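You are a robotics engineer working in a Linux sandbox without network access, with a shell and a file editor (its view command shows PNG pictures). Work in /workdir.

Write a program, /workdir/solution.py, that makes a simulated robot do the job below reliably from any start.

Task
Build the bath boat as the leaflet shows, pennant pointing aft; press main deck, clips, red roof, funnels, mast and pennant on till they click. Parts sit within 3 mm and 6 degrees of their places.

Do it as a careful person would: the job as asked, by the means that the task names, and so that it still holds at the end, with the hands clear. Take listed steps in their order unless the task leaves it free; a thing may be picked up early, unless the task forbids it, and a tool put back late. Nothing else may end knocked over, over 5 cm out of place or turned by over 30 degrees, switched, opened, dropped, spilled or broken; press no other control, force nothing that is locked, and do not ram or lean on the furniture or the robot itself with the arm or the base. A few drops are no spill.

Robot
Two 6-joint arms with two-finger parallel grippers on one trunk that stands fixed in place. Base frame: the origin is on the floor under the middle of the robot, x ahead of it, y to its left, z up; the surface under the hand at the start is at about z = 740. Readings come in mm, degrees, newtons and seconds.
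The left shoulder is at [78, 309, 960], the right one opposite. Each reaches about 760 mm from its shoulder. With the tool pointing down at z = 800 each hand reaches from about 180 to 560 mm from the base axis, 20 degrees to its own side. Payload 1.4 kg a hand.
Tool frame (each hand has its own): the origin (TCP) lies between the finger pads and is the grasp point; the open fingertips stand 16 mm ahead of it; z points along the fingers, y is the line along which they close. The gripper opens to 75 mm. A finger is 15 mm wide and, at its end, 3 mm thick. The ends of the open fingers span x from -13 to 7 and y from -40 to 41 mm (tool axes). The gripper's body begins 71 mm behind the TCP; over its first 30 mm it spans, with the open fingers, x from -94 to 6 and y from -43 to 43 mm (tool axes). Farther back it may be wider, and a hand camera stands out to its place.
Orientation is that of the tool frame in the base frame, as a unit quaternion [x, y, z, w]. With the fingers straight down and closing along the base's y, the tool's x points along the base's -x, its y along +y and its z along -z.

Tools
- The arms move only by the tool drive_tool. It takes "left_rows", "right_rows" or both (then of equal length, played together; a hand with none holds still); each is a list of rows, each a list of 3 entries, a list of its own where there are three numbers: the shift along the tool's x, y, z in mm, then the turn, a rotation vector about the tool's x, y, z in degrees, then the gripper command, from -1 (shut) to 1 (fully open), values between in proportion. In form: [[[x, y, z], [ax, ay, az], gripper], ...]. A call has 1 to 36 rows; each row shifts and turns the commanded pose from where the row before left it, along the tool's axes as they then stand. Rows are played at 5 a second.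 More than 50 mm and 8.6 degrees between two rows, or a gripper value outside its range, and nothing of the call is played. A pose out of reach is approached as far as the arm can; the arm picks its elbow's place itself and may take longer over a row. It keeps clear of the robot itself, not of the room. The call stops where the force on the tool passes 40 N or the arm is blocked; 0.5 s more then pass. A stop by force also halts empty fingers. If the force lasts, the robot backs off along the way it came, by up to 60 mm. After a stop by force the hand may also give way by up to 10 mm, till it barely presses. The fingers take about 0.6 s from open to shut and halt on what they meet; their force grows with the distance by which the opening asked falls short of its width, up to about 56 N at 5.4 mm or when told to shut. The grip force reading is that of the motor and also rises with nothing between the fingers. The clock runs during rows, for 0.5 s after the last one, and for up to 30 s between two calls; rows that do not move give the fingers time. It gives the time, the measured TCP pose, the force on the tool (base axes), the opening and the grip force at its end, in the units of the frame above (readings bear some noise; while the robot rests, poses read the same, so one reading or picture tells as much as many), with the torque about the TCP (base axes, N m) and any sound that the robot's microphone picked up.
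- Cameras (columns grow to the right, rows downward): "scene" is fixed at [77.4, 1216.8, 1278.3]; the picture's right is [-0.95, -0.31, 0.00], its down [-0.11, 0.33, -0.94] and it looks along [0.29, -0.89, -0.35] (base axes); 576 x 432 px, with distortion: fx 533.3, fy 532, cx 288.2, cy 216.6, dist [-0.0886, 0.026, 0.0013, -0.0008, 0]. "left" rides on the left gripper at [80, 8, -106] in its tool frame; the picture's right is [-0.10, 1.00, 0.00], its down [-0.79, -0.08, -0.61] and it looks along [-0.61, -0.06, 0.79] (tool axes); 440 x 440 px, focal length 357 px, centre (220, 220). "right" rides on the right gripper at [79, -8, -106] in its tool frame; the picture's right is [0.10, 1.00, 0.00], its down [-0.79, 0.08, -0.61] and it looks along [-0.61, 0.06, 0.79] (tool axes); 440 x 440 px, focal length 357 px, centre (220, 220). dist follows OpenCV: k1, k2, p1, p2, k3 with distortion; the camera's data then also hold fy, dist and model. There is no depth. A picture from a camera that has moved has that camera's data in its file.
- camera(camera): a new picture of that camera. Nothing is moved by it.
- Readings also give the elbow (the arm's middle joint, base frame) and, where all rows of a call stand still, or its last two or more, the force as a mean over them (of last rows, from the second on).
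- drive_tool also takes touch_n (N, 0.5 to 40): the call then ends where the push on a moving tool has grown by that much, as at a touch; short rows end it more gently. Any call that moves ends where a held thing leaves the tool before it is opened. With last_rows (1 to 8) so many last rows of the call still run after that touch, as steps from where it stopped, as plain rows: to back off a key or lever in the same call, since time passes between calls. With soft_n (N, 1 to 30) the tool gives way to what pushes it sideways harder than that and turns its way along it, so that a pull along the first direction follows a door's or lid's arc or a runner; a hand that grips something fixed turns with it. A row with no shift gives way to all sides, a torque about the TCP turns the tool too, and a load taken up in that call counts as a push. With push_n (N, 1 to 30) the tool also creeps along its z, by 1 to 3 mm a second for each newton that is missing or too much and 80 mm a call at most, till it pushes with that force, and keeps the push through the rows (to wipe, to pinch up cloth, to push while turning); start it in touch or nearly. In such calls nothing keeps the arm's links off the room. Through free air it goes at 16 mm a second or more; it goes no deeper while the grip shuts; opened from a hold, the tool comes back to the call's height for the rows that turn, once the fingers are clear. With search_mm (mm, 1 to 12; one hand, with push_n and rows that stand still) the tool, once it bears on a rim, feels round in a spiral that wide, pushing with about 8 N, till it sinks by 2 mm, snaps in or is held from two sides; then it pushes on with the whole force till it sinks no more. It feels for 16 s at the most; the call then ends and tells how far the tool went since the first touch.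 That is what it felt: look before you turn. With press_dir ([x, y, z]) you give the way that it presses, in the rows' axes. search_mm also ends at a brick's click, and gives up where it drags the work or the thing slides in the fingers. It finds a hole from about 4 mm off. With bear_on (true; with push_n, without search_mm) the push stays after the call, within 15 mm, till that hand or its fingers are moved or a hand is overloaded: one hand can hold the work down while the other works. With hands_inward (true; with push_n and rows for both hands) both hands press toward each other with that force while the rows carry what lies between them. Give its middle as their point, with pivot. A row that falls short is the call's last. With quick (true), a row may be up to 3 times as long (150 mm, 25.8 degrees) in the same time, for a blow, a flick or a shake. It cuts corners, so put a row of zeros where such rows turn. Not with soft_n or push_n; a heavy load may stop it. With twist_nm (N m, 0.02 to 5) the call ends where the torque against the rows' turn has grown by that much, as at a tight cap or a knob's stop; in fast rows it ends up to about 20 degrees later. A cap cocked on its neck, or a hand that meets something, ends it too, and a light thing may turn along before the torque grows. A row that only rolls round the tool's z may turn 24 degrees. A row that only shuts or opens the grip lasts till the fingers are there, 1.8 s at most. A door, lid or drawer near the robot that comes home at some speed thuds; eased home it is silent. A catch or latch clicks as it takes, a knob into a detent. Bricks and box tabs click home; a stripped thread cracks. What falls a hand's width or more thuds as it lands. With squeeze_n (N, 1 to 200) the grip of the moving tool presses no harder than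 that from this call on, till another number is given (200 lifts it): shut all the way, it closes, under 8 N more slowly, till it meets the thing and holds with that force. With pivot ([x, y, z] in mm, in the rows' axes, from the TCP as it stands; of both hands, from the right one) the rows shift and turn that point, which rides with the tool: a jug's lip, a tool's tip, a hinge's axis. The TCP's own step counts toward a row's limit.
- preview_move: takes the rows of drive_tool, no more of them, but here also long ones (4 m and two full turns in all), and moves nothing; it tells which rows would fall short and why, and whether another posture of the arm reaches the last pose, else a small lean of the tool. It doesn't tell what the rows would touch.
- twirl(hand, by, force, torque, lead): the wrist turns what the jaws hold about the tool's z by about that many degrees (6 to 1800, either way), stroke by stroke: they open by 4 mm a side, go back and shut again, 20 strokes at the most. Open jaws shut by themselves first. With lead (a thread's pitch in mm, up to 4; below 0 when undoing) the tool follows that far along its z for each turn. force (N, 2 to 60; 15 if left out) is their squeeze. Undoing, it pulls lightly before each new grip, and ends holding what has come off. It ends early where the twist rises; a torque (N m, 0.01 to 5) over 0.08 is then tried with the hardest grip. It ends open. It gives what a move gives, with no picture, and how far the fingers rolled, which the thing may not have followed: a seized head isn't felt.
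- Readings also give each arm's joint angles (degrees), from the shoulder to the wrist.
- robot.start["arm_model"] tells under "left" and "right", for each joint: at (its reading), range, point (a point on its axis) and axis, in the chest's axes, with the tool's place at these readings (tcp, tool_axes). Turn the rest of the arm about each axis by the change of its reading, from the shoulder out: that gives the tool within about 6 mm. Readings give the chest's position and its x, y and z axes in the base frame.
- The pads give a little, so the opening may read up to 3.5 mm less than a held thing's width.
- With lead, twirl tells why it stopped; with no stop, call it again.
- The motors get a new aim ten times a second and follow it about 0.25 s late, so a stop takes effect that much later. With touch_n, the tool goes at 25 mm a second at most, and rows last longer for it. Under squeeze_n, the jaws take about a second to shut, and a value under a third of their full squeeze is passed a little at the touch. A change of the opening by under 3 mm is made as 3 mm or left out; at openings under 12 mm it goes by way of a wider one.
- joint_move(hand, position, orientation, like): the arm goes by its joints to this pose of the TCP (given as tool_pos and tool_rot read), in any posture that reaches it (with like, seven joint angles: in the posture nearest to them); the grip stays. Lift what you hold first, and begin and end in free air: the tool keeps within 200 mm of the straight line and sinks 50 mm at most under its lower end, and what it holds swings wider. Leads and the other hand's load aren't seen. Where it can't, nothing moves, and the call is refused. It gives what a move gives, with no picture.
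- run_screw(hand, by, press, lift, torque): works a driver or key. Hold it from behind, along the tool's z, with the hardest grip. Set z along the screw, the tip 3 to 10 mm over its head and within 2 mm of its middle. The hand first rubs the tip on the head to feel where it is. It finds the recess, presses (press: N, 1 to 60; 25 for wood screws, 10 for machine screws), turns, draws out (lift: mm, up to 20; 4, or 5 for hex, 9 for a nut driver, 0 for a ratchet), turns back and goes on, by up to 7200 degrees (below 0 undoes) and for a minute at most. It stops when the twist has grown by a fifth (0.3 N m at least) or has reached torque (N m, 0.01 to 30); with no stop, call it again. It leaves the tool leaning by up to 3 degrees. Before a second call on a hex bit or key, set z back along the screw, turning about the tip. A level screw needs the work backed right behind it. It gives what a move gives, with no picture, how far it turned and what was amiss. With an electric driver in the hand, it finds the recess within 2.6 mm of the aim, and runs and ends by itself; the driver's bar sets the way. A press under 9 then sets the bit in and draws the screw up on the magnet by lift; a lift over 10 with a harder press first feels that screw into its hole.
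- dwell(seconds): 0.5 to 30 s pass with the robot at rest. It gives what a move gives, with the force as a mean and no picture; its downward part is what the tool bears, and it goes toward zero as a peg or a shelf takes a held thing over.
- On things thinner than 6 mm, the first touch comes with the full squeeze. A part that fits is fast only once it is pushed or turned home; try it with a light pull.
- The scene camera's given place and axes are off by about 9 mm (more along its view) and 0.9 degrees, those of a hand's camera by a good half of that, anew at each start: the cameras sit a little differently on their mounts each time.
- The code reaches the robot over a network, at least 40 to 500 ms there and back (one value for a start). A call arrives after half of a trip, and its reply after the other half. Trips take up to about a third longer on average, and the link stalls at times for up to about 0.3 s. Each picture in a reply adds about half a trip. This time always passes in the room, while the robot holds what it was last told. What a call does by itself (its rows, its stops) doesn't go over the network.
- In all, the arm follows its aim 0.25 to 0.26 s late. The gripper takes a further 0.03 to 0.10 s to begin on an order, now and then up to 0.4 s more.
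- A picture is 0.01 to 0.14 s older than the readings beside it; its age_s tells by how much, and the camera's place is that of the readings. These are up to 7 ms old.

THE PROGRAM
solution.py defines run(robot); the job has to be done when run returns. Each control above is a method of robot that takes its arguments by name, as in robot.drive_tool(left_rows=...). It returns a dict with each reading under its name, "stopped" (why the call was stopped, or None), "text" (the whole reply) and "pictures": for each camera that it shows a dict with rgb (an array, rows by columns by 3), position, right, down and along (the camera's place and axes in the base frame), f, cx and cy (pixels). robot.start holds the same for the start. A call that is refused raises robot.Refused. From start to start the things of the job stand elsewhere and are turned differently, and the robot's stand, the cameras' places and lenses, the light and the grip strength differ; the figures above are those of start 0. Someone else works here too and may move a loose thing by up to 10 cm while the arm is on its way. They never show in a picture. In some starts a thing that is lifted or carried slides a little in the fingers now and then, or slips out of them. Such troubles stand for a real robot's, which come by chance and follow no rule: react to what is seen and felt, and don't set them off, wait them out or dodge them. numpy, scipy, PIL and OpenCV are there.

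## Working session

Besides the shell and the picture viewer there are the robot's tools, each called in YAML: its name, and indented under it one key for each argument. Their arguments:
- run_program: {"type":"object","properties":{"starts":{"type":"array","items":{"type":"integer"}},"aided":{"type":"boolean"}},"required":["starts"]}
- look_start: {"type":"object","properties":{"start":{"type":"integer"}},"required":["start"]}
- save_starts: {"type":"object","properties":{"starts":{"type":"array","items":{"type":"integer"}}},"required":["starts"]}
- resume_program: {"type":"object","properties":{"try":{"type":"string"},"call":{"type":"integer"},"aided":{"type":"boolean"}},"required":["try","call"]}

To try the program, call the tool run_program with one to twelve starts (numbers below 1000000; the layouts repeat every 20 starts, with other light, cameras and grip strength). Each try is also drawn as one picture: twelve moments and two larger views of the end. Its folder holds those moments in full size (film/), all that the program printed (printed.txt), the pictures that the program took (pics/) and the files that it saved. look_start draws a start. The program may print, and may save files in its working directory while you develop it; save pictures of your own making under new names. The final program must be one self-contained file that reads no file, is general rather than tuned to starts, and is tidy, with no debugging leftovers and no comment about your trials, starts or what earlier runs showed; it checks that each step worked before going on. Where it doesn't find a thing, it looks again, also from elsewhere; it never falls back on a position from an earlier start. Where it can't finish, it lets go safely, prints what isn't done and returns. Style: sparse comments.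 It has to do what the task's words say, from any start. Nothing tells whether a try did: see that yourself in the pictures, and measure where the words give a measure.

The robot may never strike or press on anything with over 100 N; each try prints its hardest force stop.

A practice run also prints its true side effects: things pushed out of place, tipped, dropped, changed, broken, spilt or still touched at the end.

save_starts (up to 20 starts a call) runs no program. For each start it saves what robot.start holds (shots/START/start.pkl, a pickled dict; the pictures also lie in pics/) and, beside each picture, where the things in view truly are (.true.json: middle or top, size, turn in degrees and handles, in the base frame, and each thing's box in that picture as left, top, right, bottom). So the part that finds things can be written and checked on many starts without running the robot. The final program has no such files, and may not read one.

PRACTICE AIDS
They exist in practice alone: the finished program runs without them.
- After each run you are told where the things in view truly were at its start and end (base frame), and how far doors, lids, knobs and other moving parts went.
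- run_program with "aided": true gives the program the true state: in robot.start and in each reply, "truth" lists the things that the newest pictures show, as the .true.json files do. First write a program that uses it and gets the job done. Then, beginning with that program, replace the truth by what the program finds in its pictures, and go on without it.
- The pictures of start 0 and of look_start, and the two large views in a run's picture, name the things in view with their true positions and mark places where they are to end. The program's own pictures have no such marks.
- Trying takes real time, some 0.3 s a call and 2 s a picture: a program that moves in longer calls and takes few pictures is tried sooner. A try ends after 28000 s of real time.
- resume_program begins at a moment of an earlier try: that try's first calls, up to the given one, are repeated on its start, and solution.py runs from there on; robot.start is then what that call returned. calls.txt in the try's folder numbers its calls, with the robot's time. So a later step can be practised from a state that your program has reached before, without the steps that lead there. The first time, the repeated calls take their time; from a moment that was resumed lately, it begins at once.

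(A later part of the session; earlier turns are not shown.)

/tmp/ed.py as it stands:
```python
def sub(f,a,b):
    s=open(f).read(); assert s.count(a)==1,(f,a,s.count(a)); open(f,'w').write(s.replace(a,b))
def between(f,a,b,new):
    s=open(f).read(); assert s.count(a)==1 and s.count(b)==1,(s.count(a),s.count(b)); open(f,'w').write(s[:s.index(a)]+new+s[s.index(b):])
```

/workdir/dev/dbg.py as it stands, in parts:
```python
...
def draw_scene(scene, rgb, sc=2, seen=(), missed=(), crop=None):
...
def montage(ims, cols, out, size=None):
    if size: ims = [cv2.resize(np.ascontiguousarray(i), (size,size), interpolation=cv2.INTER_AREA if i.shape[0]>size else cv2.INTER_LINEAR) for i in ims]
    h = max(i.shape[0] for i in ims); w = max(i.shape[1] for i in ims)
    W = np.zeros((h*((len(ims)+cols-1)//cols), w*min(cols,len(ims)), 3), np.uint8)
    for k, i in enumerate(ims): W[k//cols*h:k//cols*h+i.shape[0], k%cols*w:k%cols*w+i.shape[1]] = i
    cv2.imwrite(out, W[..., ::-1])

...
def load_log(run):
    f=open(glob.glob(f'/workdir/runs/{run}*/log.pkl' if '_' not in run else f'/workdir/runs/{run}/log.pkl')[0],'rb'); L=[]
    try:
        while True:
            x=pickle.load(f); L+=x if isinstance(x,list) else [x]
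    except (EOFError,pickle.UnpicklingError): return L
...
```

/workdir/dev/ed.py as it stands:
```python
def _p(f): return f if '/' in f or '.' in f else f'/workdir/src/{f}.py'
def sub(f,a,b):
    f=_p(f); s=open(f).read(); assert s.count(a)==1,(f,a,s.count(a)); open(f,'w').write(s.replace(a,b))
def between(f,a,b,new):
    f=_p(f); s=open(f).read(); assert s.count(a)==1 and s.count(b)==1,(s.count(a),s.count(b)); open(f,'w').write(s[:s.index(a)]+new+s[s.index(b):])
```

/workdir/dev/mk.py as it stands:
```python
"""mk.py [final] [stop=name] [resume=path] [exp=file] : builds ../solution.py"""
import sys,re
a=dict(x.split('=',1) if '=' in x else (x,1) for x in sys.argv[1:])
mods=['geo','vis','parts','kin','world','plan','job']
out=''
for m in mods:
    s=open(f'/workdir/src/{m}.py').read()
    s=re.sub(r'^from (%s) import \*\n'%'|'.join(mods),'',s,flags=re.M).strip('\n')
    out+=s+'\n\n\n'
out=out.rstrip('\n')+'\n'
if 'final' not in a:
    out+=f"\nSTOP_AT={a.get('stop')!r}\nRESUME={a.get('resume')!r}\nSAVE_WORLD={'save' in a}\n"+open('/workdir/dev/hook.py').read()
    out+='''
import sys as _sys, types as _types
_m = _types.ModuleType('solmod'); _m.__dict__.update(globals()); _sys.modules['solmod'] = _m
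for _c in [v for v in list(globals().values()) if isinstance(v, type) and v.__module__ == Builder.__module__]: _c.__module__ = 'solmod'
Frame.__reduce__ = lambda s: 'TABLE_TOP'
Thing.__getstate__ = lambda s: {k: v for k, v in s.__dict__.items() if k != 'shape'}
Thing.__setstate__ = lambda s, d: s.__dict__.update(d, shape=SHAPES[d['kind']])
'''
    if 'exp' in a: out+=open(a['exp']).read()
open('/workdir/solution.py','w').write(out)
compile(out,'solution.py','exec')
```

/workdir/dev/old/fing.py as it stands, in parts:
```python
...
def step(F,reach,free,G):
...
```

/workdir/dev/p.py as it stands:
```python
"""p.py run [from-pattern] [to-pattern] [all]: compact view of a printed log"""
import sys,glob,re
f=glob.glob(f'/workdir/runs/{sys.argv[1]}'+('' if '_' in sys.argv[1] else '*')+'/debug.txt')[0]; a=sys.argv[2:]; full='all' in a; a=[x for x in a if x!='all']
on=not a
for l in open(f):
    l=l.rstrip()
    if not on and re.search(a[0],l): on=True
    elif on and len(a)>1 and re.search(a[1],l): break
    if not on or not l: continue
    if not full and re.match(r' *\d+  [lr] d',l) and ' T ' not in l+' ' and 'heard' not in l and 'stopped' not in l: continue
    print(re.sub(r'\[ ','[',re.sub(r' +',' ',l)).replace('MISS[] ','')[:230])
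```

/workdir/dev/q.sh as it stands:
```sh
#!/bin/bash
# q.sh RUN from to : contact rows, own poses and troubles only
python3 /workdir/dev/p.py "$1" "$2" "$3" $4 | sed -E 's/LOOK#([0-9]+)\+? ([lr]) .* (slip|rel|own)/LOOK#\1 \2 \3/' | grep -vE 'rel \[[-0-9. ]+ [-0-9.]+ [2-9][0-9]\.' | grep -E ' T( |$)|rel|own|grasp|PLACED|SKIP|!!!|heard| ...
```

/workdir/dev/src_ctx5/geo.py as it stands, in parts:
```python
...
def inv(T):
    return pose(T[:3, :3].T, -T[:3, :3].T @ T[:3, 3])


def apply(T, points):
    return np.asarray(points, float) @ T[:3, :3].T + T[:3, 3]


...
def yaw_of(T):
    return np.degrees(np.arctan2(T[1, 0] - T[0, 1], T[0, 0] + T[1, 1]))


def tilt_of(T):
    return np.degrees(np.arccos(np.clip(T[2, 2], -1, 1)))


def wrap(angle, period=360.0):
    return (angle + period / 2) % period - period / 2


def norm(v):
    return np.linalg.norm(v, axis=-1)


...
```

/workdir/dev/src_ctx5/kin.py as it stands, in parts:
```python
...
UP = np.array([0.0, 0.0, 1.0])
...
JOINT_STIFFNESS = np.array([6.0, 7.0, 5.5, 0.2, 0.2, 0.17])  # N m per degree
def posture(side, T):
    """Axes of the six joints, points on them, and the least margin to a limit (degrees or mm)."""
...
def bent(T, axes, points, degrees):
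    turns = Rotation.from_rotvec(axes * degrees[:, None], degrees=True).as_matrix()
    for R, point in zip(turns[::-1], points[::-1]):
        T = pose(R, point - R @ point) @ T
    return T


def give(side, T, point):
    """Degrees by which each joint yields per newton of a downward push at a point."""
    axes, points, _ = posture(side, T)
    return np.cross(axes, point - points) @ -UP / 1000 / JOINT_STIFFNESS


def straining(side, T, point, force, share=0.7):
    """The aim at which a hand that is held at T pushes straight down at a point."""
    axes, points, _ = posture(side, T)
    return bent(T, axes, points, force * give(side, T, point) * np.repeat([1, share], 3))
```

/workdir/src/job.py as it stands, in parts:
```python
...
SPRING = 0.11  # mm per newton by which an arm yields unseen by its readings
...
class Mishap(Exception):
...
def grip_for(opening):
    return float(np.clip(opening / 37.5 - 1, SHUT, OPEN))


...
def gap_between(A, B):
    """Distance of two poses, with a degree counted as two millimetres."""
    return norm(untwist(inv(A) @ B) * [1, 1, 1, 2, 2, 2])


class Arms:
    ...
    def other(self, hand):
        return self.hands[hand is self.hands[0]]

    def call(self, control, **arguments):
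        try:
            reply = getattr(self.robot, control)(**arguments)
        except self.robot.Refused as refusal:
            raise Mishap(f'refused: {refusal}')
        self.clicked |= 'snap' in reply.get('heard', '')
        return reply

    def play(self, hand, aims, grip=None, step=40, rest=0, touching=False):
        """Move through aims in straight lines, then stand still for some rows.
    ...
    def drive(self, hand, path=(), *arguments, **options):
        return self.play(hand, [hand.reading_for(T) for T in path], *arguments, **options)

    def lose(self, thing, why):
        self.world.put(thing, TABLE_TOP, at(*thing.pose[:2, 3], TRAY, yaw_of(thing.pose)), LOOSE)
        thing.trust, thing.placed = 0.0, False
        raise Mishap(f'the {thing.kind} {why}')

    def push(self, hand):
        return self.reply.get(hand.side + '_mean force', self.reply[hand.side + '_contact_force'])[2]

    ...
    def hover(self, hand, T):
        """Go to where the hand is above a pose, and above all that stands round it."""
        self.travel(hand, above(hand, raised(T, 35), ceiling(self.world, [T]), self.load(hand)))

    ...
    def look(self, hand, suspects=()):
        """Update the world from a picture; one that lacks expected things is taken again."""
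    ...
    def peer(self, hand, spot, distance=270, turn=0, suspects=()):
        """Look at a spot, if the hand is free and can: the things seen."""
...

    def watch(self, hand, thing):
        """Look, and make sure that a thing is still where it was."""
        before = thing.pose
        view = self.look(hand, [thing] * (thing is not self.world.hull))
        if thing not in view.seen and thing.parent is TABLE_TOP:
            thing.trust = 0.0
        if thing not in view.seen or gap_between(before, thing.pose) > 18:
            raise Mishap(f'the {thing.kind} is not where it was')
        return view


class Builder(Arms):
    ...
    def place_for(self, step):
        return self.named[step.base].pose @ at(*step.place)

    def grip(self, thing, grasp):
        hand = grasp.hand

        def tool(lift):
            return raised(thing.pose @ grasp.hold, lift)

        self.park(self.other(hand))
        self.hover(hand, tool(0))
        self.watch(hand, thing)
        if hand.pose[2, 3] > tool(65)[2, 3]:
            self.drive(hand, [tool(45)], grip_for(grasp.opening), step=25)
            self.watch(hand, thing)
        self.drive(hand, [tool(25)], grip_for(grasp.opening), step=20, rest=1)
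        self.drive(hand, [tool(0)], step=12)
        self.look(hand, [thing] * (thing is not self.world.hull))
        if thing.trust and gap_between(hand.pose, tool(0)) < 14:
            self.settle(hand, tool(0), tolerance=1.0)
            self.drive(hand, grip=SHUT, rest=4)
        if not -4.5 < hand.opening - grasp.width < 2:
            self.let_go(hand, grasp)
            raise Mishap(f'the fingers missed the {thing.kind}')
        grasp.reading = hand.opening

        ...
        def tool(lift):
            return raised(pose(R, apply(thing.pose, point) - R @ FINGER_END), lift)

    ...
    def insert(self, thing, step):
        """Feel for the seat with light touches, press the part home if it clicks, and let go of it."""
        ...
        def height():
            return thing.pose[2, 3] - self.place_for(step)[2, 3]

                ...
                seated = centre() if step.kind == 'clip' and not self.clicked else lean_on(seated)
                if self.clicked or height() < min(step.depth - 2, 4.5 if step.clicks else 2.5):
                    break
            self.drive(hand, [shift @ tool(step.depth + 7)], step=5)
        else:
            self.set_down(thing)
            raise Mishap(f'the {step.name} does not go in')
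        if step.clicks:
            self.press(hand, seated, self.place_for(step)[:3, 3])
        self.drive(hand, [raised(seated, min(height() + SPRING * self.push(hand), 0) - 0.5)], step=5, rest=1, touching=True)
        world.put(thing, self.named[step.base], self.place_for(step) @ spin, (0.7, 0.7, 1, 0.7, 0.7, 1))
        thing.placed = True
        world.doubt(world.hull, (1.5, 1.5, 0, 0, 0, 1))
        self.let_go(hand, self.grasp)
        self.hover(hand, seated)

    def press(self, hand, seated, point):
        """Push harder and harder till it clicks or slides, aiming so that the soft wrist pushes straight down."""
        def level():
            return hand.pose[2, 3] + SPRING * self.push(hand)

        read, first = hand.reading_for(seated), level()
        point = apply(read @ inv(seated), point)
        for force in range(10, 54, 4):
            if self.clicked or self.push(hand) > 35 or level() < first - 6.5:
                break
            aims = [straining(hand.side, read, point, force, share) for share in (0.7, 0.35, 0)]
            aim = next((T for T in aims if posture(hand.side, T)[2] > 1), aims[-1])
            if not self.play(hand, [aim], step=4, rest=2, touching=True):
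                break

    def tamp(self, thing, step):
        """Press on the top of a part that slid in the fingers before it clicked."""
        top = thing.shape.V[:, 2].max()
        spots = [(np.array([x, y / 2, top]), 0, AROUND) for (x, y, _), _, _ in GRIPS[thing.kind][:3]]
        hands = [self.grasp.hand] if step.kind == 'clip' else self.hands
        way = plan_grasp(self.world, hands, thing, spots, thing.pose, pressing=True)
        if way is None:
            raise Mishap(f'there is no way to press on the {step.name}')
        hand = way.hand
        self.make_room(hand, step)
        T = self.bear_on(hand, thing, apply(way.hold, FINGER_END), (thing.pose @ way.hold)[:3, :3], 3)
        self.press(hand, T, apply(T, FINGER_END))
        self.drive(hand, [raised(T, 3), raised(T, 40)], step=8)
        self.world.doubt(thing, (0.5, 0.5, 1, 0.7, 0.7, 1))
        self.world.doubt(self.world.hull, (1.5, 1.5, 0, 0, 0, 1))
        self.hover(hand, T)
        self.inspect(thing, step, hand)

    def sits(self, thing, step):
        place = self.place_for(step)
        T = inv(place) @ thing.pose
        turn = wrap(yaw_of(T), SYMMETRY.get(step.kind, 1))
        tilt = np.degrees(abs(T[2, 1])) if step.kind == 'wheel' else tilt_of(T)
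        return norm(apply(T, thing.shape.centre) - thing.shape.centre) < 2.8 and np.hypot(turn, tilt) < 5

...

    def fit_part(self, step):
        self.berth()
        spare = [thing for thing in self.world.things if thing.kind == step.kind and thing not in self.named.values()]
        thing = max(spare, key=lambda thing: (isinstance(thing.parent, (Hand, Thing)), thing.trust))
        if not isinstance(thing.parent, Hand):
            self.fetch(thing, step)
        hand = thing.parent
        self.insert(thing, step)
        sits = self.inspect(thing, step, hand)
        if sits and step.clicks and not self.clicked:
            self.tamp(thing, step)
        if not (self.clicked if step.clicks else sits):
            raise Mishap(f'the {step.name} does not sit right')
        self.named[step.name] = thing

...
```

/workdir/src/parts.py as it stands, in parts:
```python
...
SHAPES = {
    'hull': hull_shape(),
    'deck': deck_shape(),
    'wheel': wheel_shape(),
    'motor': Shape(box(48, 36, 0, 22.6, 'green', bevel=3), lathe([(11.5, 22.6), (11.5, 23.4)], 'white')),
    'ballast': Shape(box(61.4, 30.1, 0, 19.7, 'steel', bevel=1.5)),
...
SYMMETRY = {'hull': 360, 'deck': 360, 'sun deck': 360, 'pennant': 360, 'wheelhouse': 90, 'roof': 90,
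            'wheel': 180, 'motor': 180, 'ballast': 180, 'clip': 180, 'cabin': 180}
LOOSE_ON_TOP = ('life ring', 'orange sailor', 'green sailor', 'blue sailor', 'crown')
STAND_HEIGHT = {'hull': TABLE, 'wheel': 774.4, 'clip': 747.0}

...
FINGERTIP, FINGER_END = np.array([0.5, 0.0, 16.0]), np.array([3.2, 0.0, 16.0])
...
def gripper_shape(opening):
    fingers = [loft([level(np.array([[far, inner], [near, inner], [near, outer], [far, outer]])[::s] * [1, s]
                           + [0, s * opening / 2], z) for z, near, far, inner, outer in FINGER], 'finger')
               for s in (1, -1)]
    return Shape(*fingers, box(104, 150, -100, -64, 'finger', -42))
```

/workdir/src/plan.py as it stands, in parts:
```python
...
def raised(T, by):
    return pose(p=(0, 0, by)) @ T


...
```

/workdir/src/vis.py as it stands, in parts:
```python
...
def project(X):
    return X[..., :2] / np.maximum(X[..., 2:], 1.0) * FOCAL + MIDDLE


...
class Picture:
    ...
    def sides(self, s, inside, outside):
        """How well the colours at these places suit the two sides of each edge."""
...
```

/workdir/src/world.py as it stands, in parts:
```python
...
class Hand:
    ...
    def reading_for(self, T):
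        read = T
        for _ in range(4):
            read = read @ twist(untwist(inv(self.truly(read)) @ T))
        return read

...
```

View /tmp/m.png

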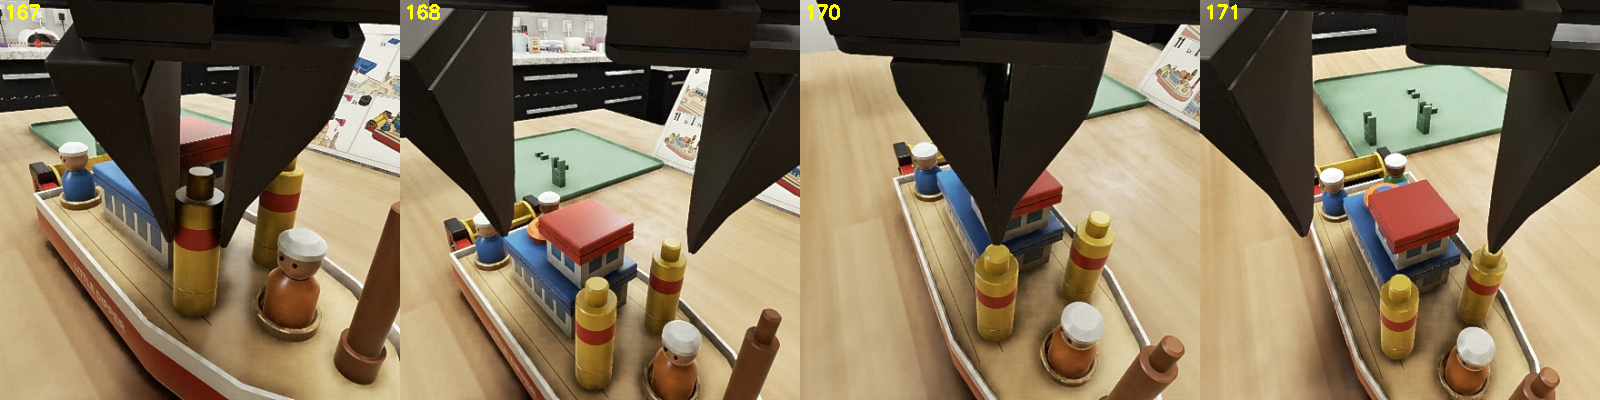

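```bash
cd /workdir; cat > dev/z.py <<'E'
"""z.py run kindprefix half looks... : crops round a thing, raw above and drawn below"""
import sys; sys.path.insert(0,'/workdir/src'); sys.path.insert(0,'/workdir/dev')
from dbg import *
L=load_log(sys.argv[1]); key=sys.argv[2]; half=int(sys.argv[3]); top=[];bot=[]
for i in map(int,sys.argv[4:]):
    l=L[i]; rgb=cv2.imdecode(l['rgb'],1); kind,T=l['things'][key]
    uv=project(apply(inv(l['C'])@T,SHAPES[kind].centre)); crop=(int(np.clip(uv[0],half,440-half)),int(np.clip(uv[1],half,440-half)),half)
    scene={'gripper':(gripper_shape(l['opening']),inv(l['mount'])),**{k:(SHAPES[kd],inv(l['C'])@T) for k,(kd,T) in l['things'].items()}}
    for row,sc in ((top,{}),(bot,scene)):
        im=cv2.resize(draw_scene(sc,rgb,max(1,round(360/(2*half))),l.get('seen',()),l.get('missed',()),crop),(360,360),interpolation=cv2.INTER_AREA); cv2.putText(im,str(i),(4,18),0,.6,(255,255,0),2); row.append(im)
montage(top+bot,len(top),'/tmp/m.png')
E
python3 dev/z.py 030_start23 'clip 6' 45 57 58 59 68
```

```text
(no output)
```

View /tmp/m.png

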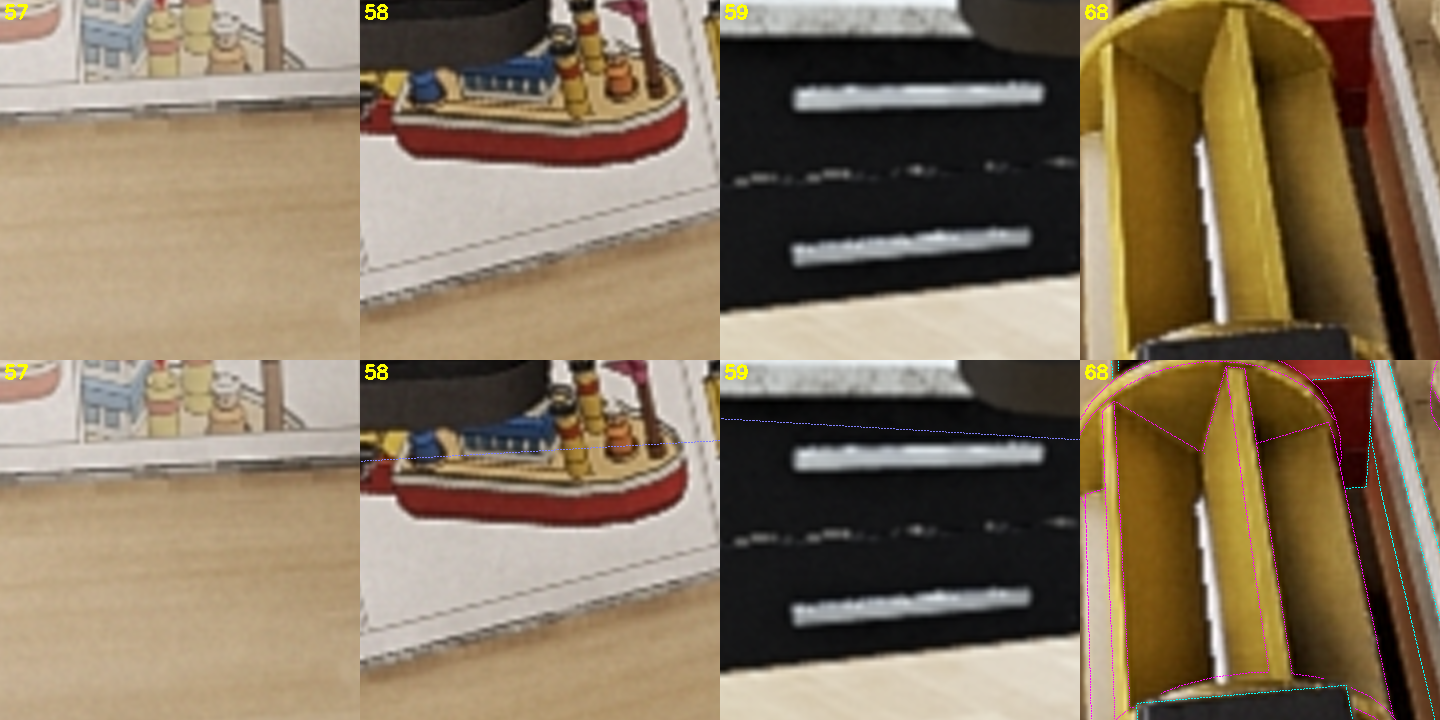

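```bash
cd /workdir; sed -i 's/uv=project(apply(inv(l\[.C.\])@T,SHAPES\[kind\].centre));/uv=439-project(apply(inv(l["C"])@T,SHAPES[kind].centre));/' dev/z.py; python3 dev/z.py 030_start23 'clip 6' 36 57 58 59 68
```

```text
(no output)
```

View /tmp/m.png

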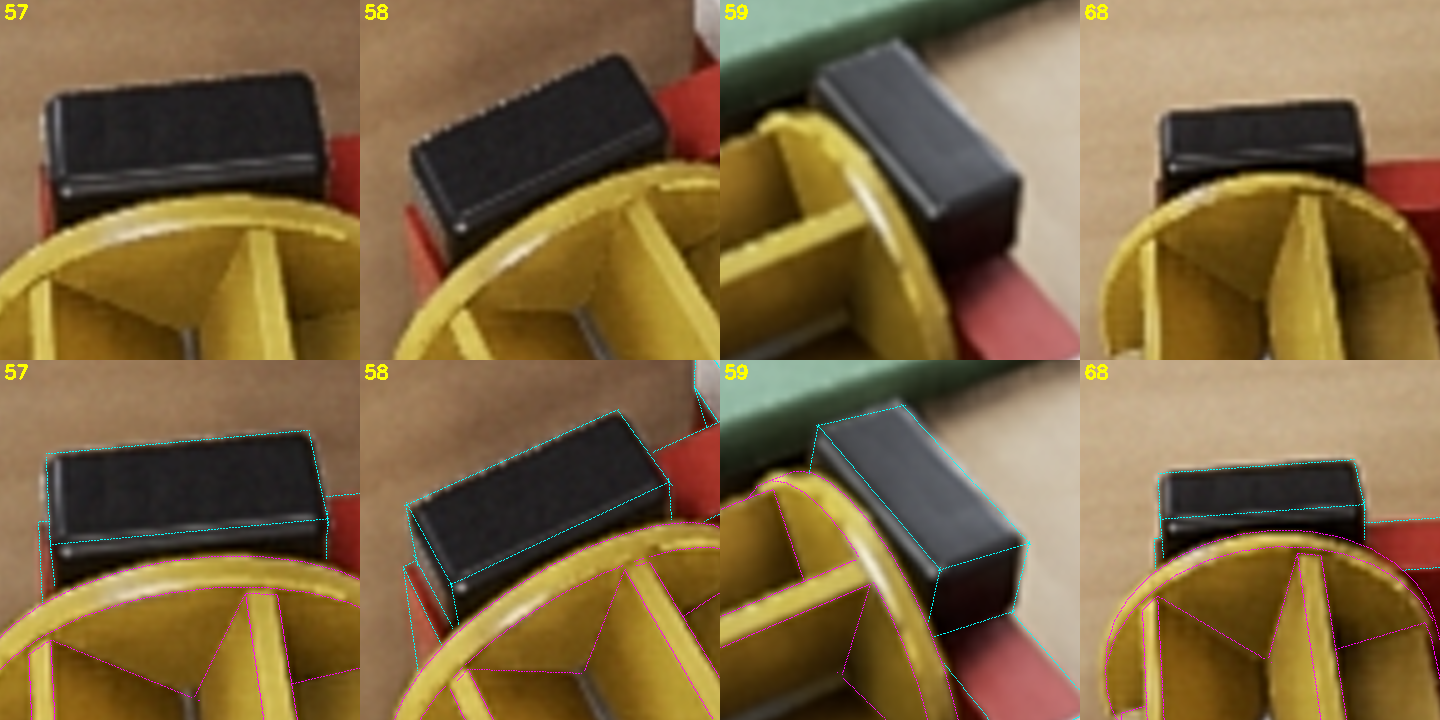

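```bash
cd /workdir; python3 - <<'E'
import sys; sys.path.insert(0,'/workdir/dev')
from ed import *
sub('job',"""        self.clicked |= 'snap' in reply.get('heard', '')
""","""        heard = reply.get('heard', '')
        if 'snap' in heard or 'pop' in heard:
            self.clicked = heard.rfind('snap') > heard.rfind('pop')
""")
sub('job','''    def watch(self, hand, thing):
''','''    def watch(self, hand, thing, tolerance=18):
''')
sub('job',"gap_between(before, thing.pose) > 18:","gap_between(before, thing.pose) > tolerance:")
sub('job',"""grip_for(grasp.opening), step=25)
            self.watch(hand, thing)
""","""grip_for(grasp.opening), step=25)
            self.watch(hand, thing, 10)
""")
sub('job',"if thing.trust and gap_between(hand.pose, tool(0)) < 14:","if thing.trust and gap_between(hand.pose, tool(0)) < 12:")
sub('job',"""            self.press(hand, seated, self.place_for(step)[:3, 3])
        self.drive(hand, [raised(seated, min(height() + SPRING * self.push(hand), 0) - 0.5)], step=5, rest=1, touching=True)
""","""            self.press(hand, seated, self.place_for(step)[:3, 3], 6.5 if step.kind in SHOULDERED else 3.2)
        self.play(hand, [raised(hand.read, SPRING * self.push(hand) - 0.7)], step=5, rest=1, touching=True)
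""")
between('job','    def press(self, hand, seated, point):','    def tamp(self','''    def press(self, hand, seated, point, slide):
        """Push harder and harder till it clicks or slides, aiming so that the soft wrist keeps its place."""
        def tip():
            return apply(hand.read, FINGERTIP) + SPRING * self.push(hand) * UP

        read, first, sideways = hand.reading_for(seated), tip(), np.zeros(3)
        point = apply(read @ inv(seated), point)
        for force in range(10, 54, 4):
            if self.clicked or self.push(hand) > 33 or tip()[2] < first[2] - slide:
                break
            sideways = np.clip(sideways + [0.22, 0.22, 0] * (first - tip()), -2, 2)
            aims = [straining(hand.side, read, point, force, share, sideways) for share in (0.7, 0.35, 0)]
            aim = next((T for T in aims if posture(hand.side, T)[2] > 1), aims[-1])
            if not self.play(hand, [aim], step=4, rest=2, touching=True):
                break

''')
sub('job',"self.press(hand, T, apply(T, FINGER_END))","self.press(hand, T, apply(T, FINGER_END), 4)")
sub('job',"""        self.hover(hand, T)
        self.inspect(thing, step, hand)
""","""        self.hover(hand, T)
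        return hand
""")
between('job','    def sits(self, thing, step):','    def fit_part(self','''    def sits(self, thing, step, slack=1.0):
        T = inv(self.place_for(step)) @ thing.pose
        turn = wrap(yaw_of(T), SYMMETRY.get(step.kind, 1))
        tilt = np.degrees(abs(T[2, 1])) if step.kind == 'wheel' else tilt_of(T)
        return max(norm(apply(T, thing.shape.centre) - thing.shape.centre) / 2.8, np.hypot(turn, tilt) / 5) < slack

    def inspect(self, thing, step, hand, slack=1.0):
        """Whether a part sits at its place; where the first picture leaves doubt, it is seen from other sides."""
        sightings = thing in self.look(hand, [thing]).seen
        for looker, turn in (hand, 0), (self.other(hand), 0), (hand, 35), (self.other(hand), -35):
            if sightings > 2 or sightings and self.sits(thing, step, slack):
                break
            sightings += thing in self.peer(looker, thing.centre, 200, turn, [thing])
        if not sightings:
            self.lose(thing, 'is not on the boat')
        return self.sits(thing, step, slack)

''')
sub('job',"""        sits = self.inspect(thing, step, hand)
        if sits and step.clicks and not self.clicked:
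            self.tamp(thing, step)
        if not (self.clicked if step.clicks else sits):
            raise Mishap(f'the {step.name} does not sit right')
""","""        if step.clicks and not self.clicked and self.inspect(thing, step, hand, 2):
            hand = self.tamp(thing, step)
        if step.clicks and self.clicked:
            self.look(hand)
        elif not self.inspect(thing, step, hand, 1 if len(self.failed) < 3 else 1.4) or step.clicks:
            raise Mishap(f'the {step.name} is not home')
""")
between('kin','def give(','def straining(','''def give(side, T, point, force=-UP):
    """Degrees by which the joints yield when the hand exerts a force at a point."""
    axes, points, _ = posture(side, T)
    return np.cross(axes, point - points) @ force / 1000 / JOINT_STIFFNESS


''')
s=open('src/kin.py').read(); s=s[:s.index('def straining(')]+'''def straining(side, T, point, force, share=0.7, sideways=np.zeros(3)):
    """The aim at which a hand that is held at T pushes down at a point; the wrist is given a share of its part."""
    axes, points, _ = posture(side, T)
    down = force * give(side, T, point) * np.repeat([1, share], 3)
    return bent(T, axes, points, down + give(side, T, point, sideways))
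'''; open('src/kin.py','w').write(s)
sub('parts',"STAND_HEIGHT =","SHOULDERED = ('deck', 'mast')  # held just above a shoulder, so that sliding fingers still press\nSTAND_HEIGHT =")
E
python3 dev/mk.py "stop=port crown" resume=/workdir/runs/030_start19/ck_570.pkl
```

```text
(no output)
```

resume_program:
  try: "030_start19"
  call: 570

```text
start 19: the program ran to its end; ended at 892 s after 68 calls; force stops 0; side effects: none; picture: runs/031_start19/film.png
truly, at the start (base frame, mm): boat hull middle [516.0, 52.0, 762.0], turned -90.0 degrees; ballast weight middle [424.0, 448.0, 755.0], turned -89.0 degrees; clockwork motor middle [425.0, 363.0, 757.0], turned -89.0 degrees; paddle wheel middle [454.0, 271.0, 775.0], turned -89.0 degrees; saloon cabin middle [501.0, 449.0, 760.0], turned -89.0 degrees; sun deck middle [655.0, -168.0, 757.0], turned -89.0 degrees; wheelhouse middle [657.0, -263.0, 758.0], turned -89.0 degrees; life ring middle [583.0, -340.0, 749.0], turned -89.0 degrees; funnel crown middle [505.0, -151.0, 752.0], turned -89.0 degrees; funnel crown middle [506.0, -211.0, 752.0], turned -89.0 degrees; blue sailor middle [435.0, -332.0, 767.0], turned -89.0 degrees; green sailor middle [433.0, -162.0, 767.0], turned -89.0 degrees; orange sailor middle [434.0, -247.0, 767.0], turned -89.0 degrees; boat deck middle [630.0, 365.0, 755.0], turned -89.0 degrees; axle clip middle [532.0, 385.0, 756.0], turned -89.0 degrees; axle clip middle [533.0, 325.0, 756.0], turned -89.0 degrees
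truly, at the end (base frame, mm): boat hull middle [358.0, 44.0, 762.0], turned -89.0 degrees; ballast weight middle [358.0, 10.0, 755.0], turned -89.0 degrees; clockwork motor middle [357.0, 98.0, 757.0], turned -89.0 degrees; paddle wheel middle [357.0, 172.0, 770.0], turned -89.0 degrees; saloon cabin middle [357.0, 54.0, 794.0], turned -89.0 degrees; sun deck middle [358.0, 54.0, 816.0], turned -89.0 degrees; wheelhouse middle [359.0, 35.0, 829.0], turned -89.0 degrees; funnel crown middle [505.0, -151.0, 752.0], turned -89.0 degrees; funnel crown middle [506.0, -211.0, 752.0], turned -89.0 degrees; blue sailor middle [328.0, 120.0, 801.0], turned -89.0 degrees; green sailor middle [385.0, 121.0, 801.0], turned -88.0 degrees; orange sailor middle [359.0, -43.0, 801.0], turned -88.0 degrees; boat deck middle [358.0, 23.0, 785.0], turned -89.0 degrees; axle clip middle [317.0, 171.0, 784.0], turned -90.0 degrees; axle clip middle [397.0, 172.0, 784.0], turned -88.0 degrees; wheelhouse roof middle [359.0, 35.0, 843.0], turned -89.0 degrees

named 19 calls 638 looks 18 real 116 cpu 17
```

```bash
cd /workdir; dev/q.sh 031_start19 '=====' 'xxx' | grep -v ' r hull' | grep -vE 'rel \[[-0-9. ]+ [-0-9.]+ 1[0-9]\.'; python3 dev/mk.py "stop=cabin" resume=/workdir/runs/030_start23/ck_196.pkl
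```

```text
===== starboard funnel call 570 t 793.6
 grasp funnel 17 right yaw 45 pitch 25 spin 0 at [0. 0. 38.] gap 8.7 cost 5.0 thing [580.5 -148.5 744.3] -90.0 tilt 0 1.1s
 575 LOOK#1 r funne:77 crown:61 0.3s
 579 LOOK#2 r funne:78 crown:99 0.3s
 587 r d[-0.1 1.6 -8. ] e[-0.2 1.4 0.7] F[0 0 1] o19.0 T rel [-1.8 0.1 5.8 0.2 0.2 -0.5]
 588 r d[0.5 -0.2 -5.5] e[0.3 1.3 3.3] F[-3 -2 11] o19.0 T rel [-1.6 0.8 0.3 0.3 0.3 -0.6]
 589 LOOK#6 r rel [-0.9 0.9 1.2 0.4 0.4 -0.5] 1.4s
 590 r d[-0.9 0.1 -1. ] e[11. 13.7 9.7] F[-1 -1 14] o19.0 T rel [-0.8 -0.3 0.1 0. 0.2 -0.6]
 591 r d[-0.7 -0.6 -0.3] e[13.9 18.1 12.7] F[-2 -1 17] o19.0 T rel [-0.1 -1.1 -0.3 -0.1 0.1 -0.6]
 592 r d[-1.2 -0.5 -0.8] e[15.3 21.6 14.7] F[-1 -1 21] o19.0 T rel [0.4 -2.3 -1.1 -0. 0.1 -0.5]
 593 r d[-0.7 -1.6 -1.6] e[15.9 23.1 15.3] F[-1 -1 23] o19.0 T rel [2.2 -3.1 -2.7 -0.2 -0.2 -0.5]
 594 r d[-0. -0.7 -1.3] e[16.1 23.4 15.6] F[-2 -2 24] o19.0 T rel [3.2 -3.4 -4. -0.6 -0.6 -0.6]
 595 r d[3.7 4. 5. ] e[3.6 4.1 3.5] F[-3 -2 5] o19.0 T rel [-1.5 0.9 1.1 0.1 0.2 -0.8]
 596 r d[-0.9 -1.3 -1. ] e F[0 0 3] o34.0 T
 599 LOOK#7 r own[-0.6 0.3 1.1 0.2 0. -0. ] 1.4s
 grasp funnel 17 right yaw 61 pitch 10 spin 0 at [-2.3 1.3 65.9] gap 12.8 cost 2.0 thing [330.1 -8.6 781.6] -89.4 tilt 1 0.2s
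 606 r d[-0.5 0.4 -5.4] e[-0.7 0.3 3.3] F[0 0 8] o0.0 T
 607 r d[-1.7 -2.3 -0.5] e[1.8 2.1 5.5] F[-1 -1 11] o0.0 T
 608 r d[1. 1.4 -0.3] e[1.9 1.9 7.1] F[-1 -1 14] o0.0 T
 609 r d[-2. -2.1 -0.9] e[0.5 -0.1 8. ] F[0 0 17] o0.0 T
 610 r d[-0.2 -0.1 -0.4] e[-1.9 -3.1 9.2] F[-2 -2 19] o0.0 T
 611 r d[2.9 2.6 -0.5] e[-1. -1.9 10.7] F[-2 -2 22] o0.0 T {'heard': 'snap'}
 PLACED starboard funnel [-0.4 0.1 1. 0.3 0.3 -0. ] click True hull [357.2 45.3 742. ] -89.5
===== pennant call 614 t 858.2
 grasp pennant 18 right yaw 77 pitch 10 spin 0 at [0. 0. 4.] gap 2.3 cost 4.3 thing [507.2 -320.2 744.3] -88.3 tilt 0 0.1s
 616 LOOK#11 r penna:82 crown:91 crown:86 0.3s
 619 LOOK#12 r penna:74 crown:87 crown:98 0.3s
 622 LOOK#13 r penna:74 hull:87 crown:97 0.4s
 629 r d[1.1 0.7 -7.9] e[0.9 0.8 0.4] F[-1 0 1] o12.6 T rel [-0.5 0.9 6.8 0.3 0.4 0. ]
 630 r d[-0.3 0.3 -6.3] e[0.6 1. 3.6] F[2 2 10] o12.6 T rel [-0.7 0.6 0.6 0.2 0.5 0. ]
 631 LOOK#16 r rel [-0.3 0.6 0.9 0.3 0.7 0.1] 0.8s
 632 r d[-0.5 1. -0.4] e[5.1 4.2 5.9] F[-1 0 11] o12.6 T rel [-1.3 0.1 0.5 0.3 0.7 0. ]
 633 r d[-0.3 -0.5 -1.1] e[6.6 5.7 6.8] F[1 2 12] o12.6 T rel [-0.9 -0.3 -0.6 0.1 0.7 0.1] {'heard': 'snap'}
 634 r d[0.7 0.9 1.4] e[0.7 1. 0.9] F[-3 -2 -1] o12.6 T rel [-1.9 0.5 0.7 0.3 0.9 0.1]
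 635 r d[-0.8 -0.7 -1.1] e F[1 1 0] o27.6 T
 PLACED pennant [-0.3 0.2 0.3 -0. 0.2 -0.2] click True hull [357.3 45.7 742.1] -89.4
```

resume_program:
  try: "030_start23"
  call: 196

```text
start 23: the program ran to its end; ended at 317 s after 61 calls; force stops 0; side effects: bb deck is still touched; picture: runs/032_start23/film.png
truly, at the start (base frame, mm): boat hull middle [534.0, 57.0, 762.0], turned -90.0 degrees; ballast weight middle [423.0, 450.0, 755.0], turned -90.0 degrees; clockwork motor middle [423.0, 365.0, 757.0], turned -90.0 degrees; paddle wheel middle [450.0, 272.0, 775.0], turned -90.0 degrees; saloon cabin middle [500.0, 450.0, 760.0], turned -90.0 degrees; sun deck middle [645.0, -170.0, 757.0], turned -90.0 degrees; wheelhouse middle [645.0, -265.0, 758.0], turned -90.0 degrees; life ring middle [570.0, -340.0, 749.0], turned -90.0 degrees; funnel crown middle [495.0, -150.0, 752.0], turned -90.0 degrees; funnel crown middle [495.0, -210.0, 752.0], turned -90.0 degrees; blue sailor middle [423.0, -330.0, 767.0], turned -90.0 degrees; green sailor middle [423.0, -160.0, 767.0], turned -90.0 degrees; orange sailor middle [423.0, -245.0, 767.0], turned -90.0 degrees; boat deck middle [627.0, 363.0, 755.0], turned -90.0 degrees; axle clip middle [530.0, 385.0, 756.0], turned -90.0 degrees; axle clip middle [530.0, 325.0, 756.0], turned -90.0 degrees
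truly, at the end (base frame, mm): boat hull middle [370.0, 42.0, 762.0], turned -89.0 degrees; paddle wheel middle [368.0, 169.0, 770.0], turned -89.0 degrees; saloon cabin middle [500.0, 450.0, 760.0], turned -90.0 degrees; sun deck middle [645.0, -170.0, 757.0], turned -90.0 degrees; wheelhouse middle [645.0, -265.0, 758.0], turned -90.0 degrees; life ring middle [570.0, -340.0, 749.0], turned -90.0 degrees; funnel crown middle [495.0, -150.0, 752.0], turned -90.0 degrees; funnel crown middle [495.0, -210.0, 752.0], turned -90.0 degrees; blue sailor middle [423.0, -330.0, 767.0], turned -90.0 degrees; green sailor middle [423.0, -160.0, 767.0], turned -90.0 degrees; orange sailor middle [423.0, -245.0, 767.0], turned -90.0 degrees; boat deck middle [370.0, 21.0, 784.0], turned -89.0 degrees; axle clip middle [327.0, 169.0, 784.0], turned -89.0 degrees; axle clip middle [407.0, 170.0, 784.0], turned -88.0 degrees; wheelhouse roof middle [645.0, -340.0, 751.0], turned -90.0 degrees; funnel middle [570.0, -150.0, 778.0], turned -90.0 degrees
232 Trouble: the left hand is held up
named 7 calls 257 looks 15 real 88 cpu 8
```

```bash
cd /workdir; dev/q.sh 032_start23 '=====' 'xxx' | grep -v ' r hull' | grep -vE 'rel \[[-0-9. ]+ [-0-9.]+ 1[0-9]\.'
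```

```text
===== starboard clip call 196 t 246.8
 grasp clip 5 left yaw 0 pitch 10 spin 0 at [0. 0. 10.] gap 1.2 cost 5.1 thing [523. 389.5 746.8] -89.7 tilt 0 0.7s
 212 r d[-1.1 0.3 -7.2] e[-1.2 0.2 7.1] F[-2 -2 16] o0.0 T
 220 l d[1.1 0.5 -6.7] e[1.2 0.6 1.3] F[0 0 1] o25.2 T rel [-0.4 -1.7 3.8 0.4 -0.2 0.4]
 222 l d[-0.7 -0. -1.7] e[-0.7 0. 4.8] F[-2 1 14] o25.2 T rel [-0.5 -0.7 1.8 0.2 -0.2 0.3]
 223 LOOK#7 l rel [0.3 1.1 2.4 0.6 -0.3 -0.1] 0.4s
 229 l d[-0.3 0.3 -1.3] e[-0.3 0.3 4.4] F[-2 1 22] o25.2 T rel [-0.3 0.1 1.4 -0.3 0.1 -0.1]
 230 LOOK#8 l rel [0.4 1. 2.4 -0. -0.1 -0.2] 0.4s
!!!!! 232 Trouble: the left hand is held up
===== starboard clip call 233 t 292.2
 240 r d[-0.8 0.6 -6.4] e[-0.9 0.1 6.9] F[1 0 17] o0.0 T
 247 l d[0.5 0.3 -9.1] e[0.5 0.3 -0.7] F[0 0 1] o25.2 T rel [-0.6 -2.2 1.8 0.1 -0. -0. ]
 249 l d[-0.1 0.3 -1.4] e[-0.1 0.3 3.5] F[-2 1 15] o25.2 T rel [-0.5 -0.7 0.5 -0.1 0.1 -0. ]
 250 LOOK#13 l rel [0.3 0.9 1.3 0.2 0. -0.5] 0.4s
 251 l d[-0.5 0.3 -0.1] e[2.8 -3. 4.2] F[1 -1 14] o25.2 T rel [0. 0.4 1.2 0.2 0.1 -0.5]
 252 l d[-0.1 0.3 -1. ] e[3.1 -3.4 4.4] F[-2 1 17] o25.2 T rel [-0.3 0.3 0.2 0.2 0.1 -0.4] {'heard': 'snap'}
 253 l d[0.7 -0.6 0.8] e[0.8 -0.7 -0.3] F[-3 0 0] o25.2 T rel [0.4 1. 1. 0.3 -0.1 -0.4]
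 254 l d[-0. 0. 0.1] e F[-1 1 0] o39.1 T
 PLACED starboard clip [0.1 0.3 0.5 0. 0. -0.1] click True hull [365. 45. 740.5] -88.6
```

```bash
cd /workdir; wc -l src/*.py; ls runs | tail -20
```

```text
   95 src/geo.py
  507 src/job.py
   51 src/kin.py
  158 src/parts.py
  186 src/plan.py
  254 src/vis.py
  448 src/world.py
 1699 total
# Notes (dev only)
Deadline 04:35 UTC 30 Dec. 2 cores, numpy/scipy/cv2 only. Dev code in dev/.
027_start11
027_start12
027_start13
027_start14
027_start15
027_start16
027_start17
027_start8
028_start15
029_start8
030_start18
030_start19
030_start20
030_start21
030_start22
030_start23
030_start36
030_start52
031_start19
032_start23
```

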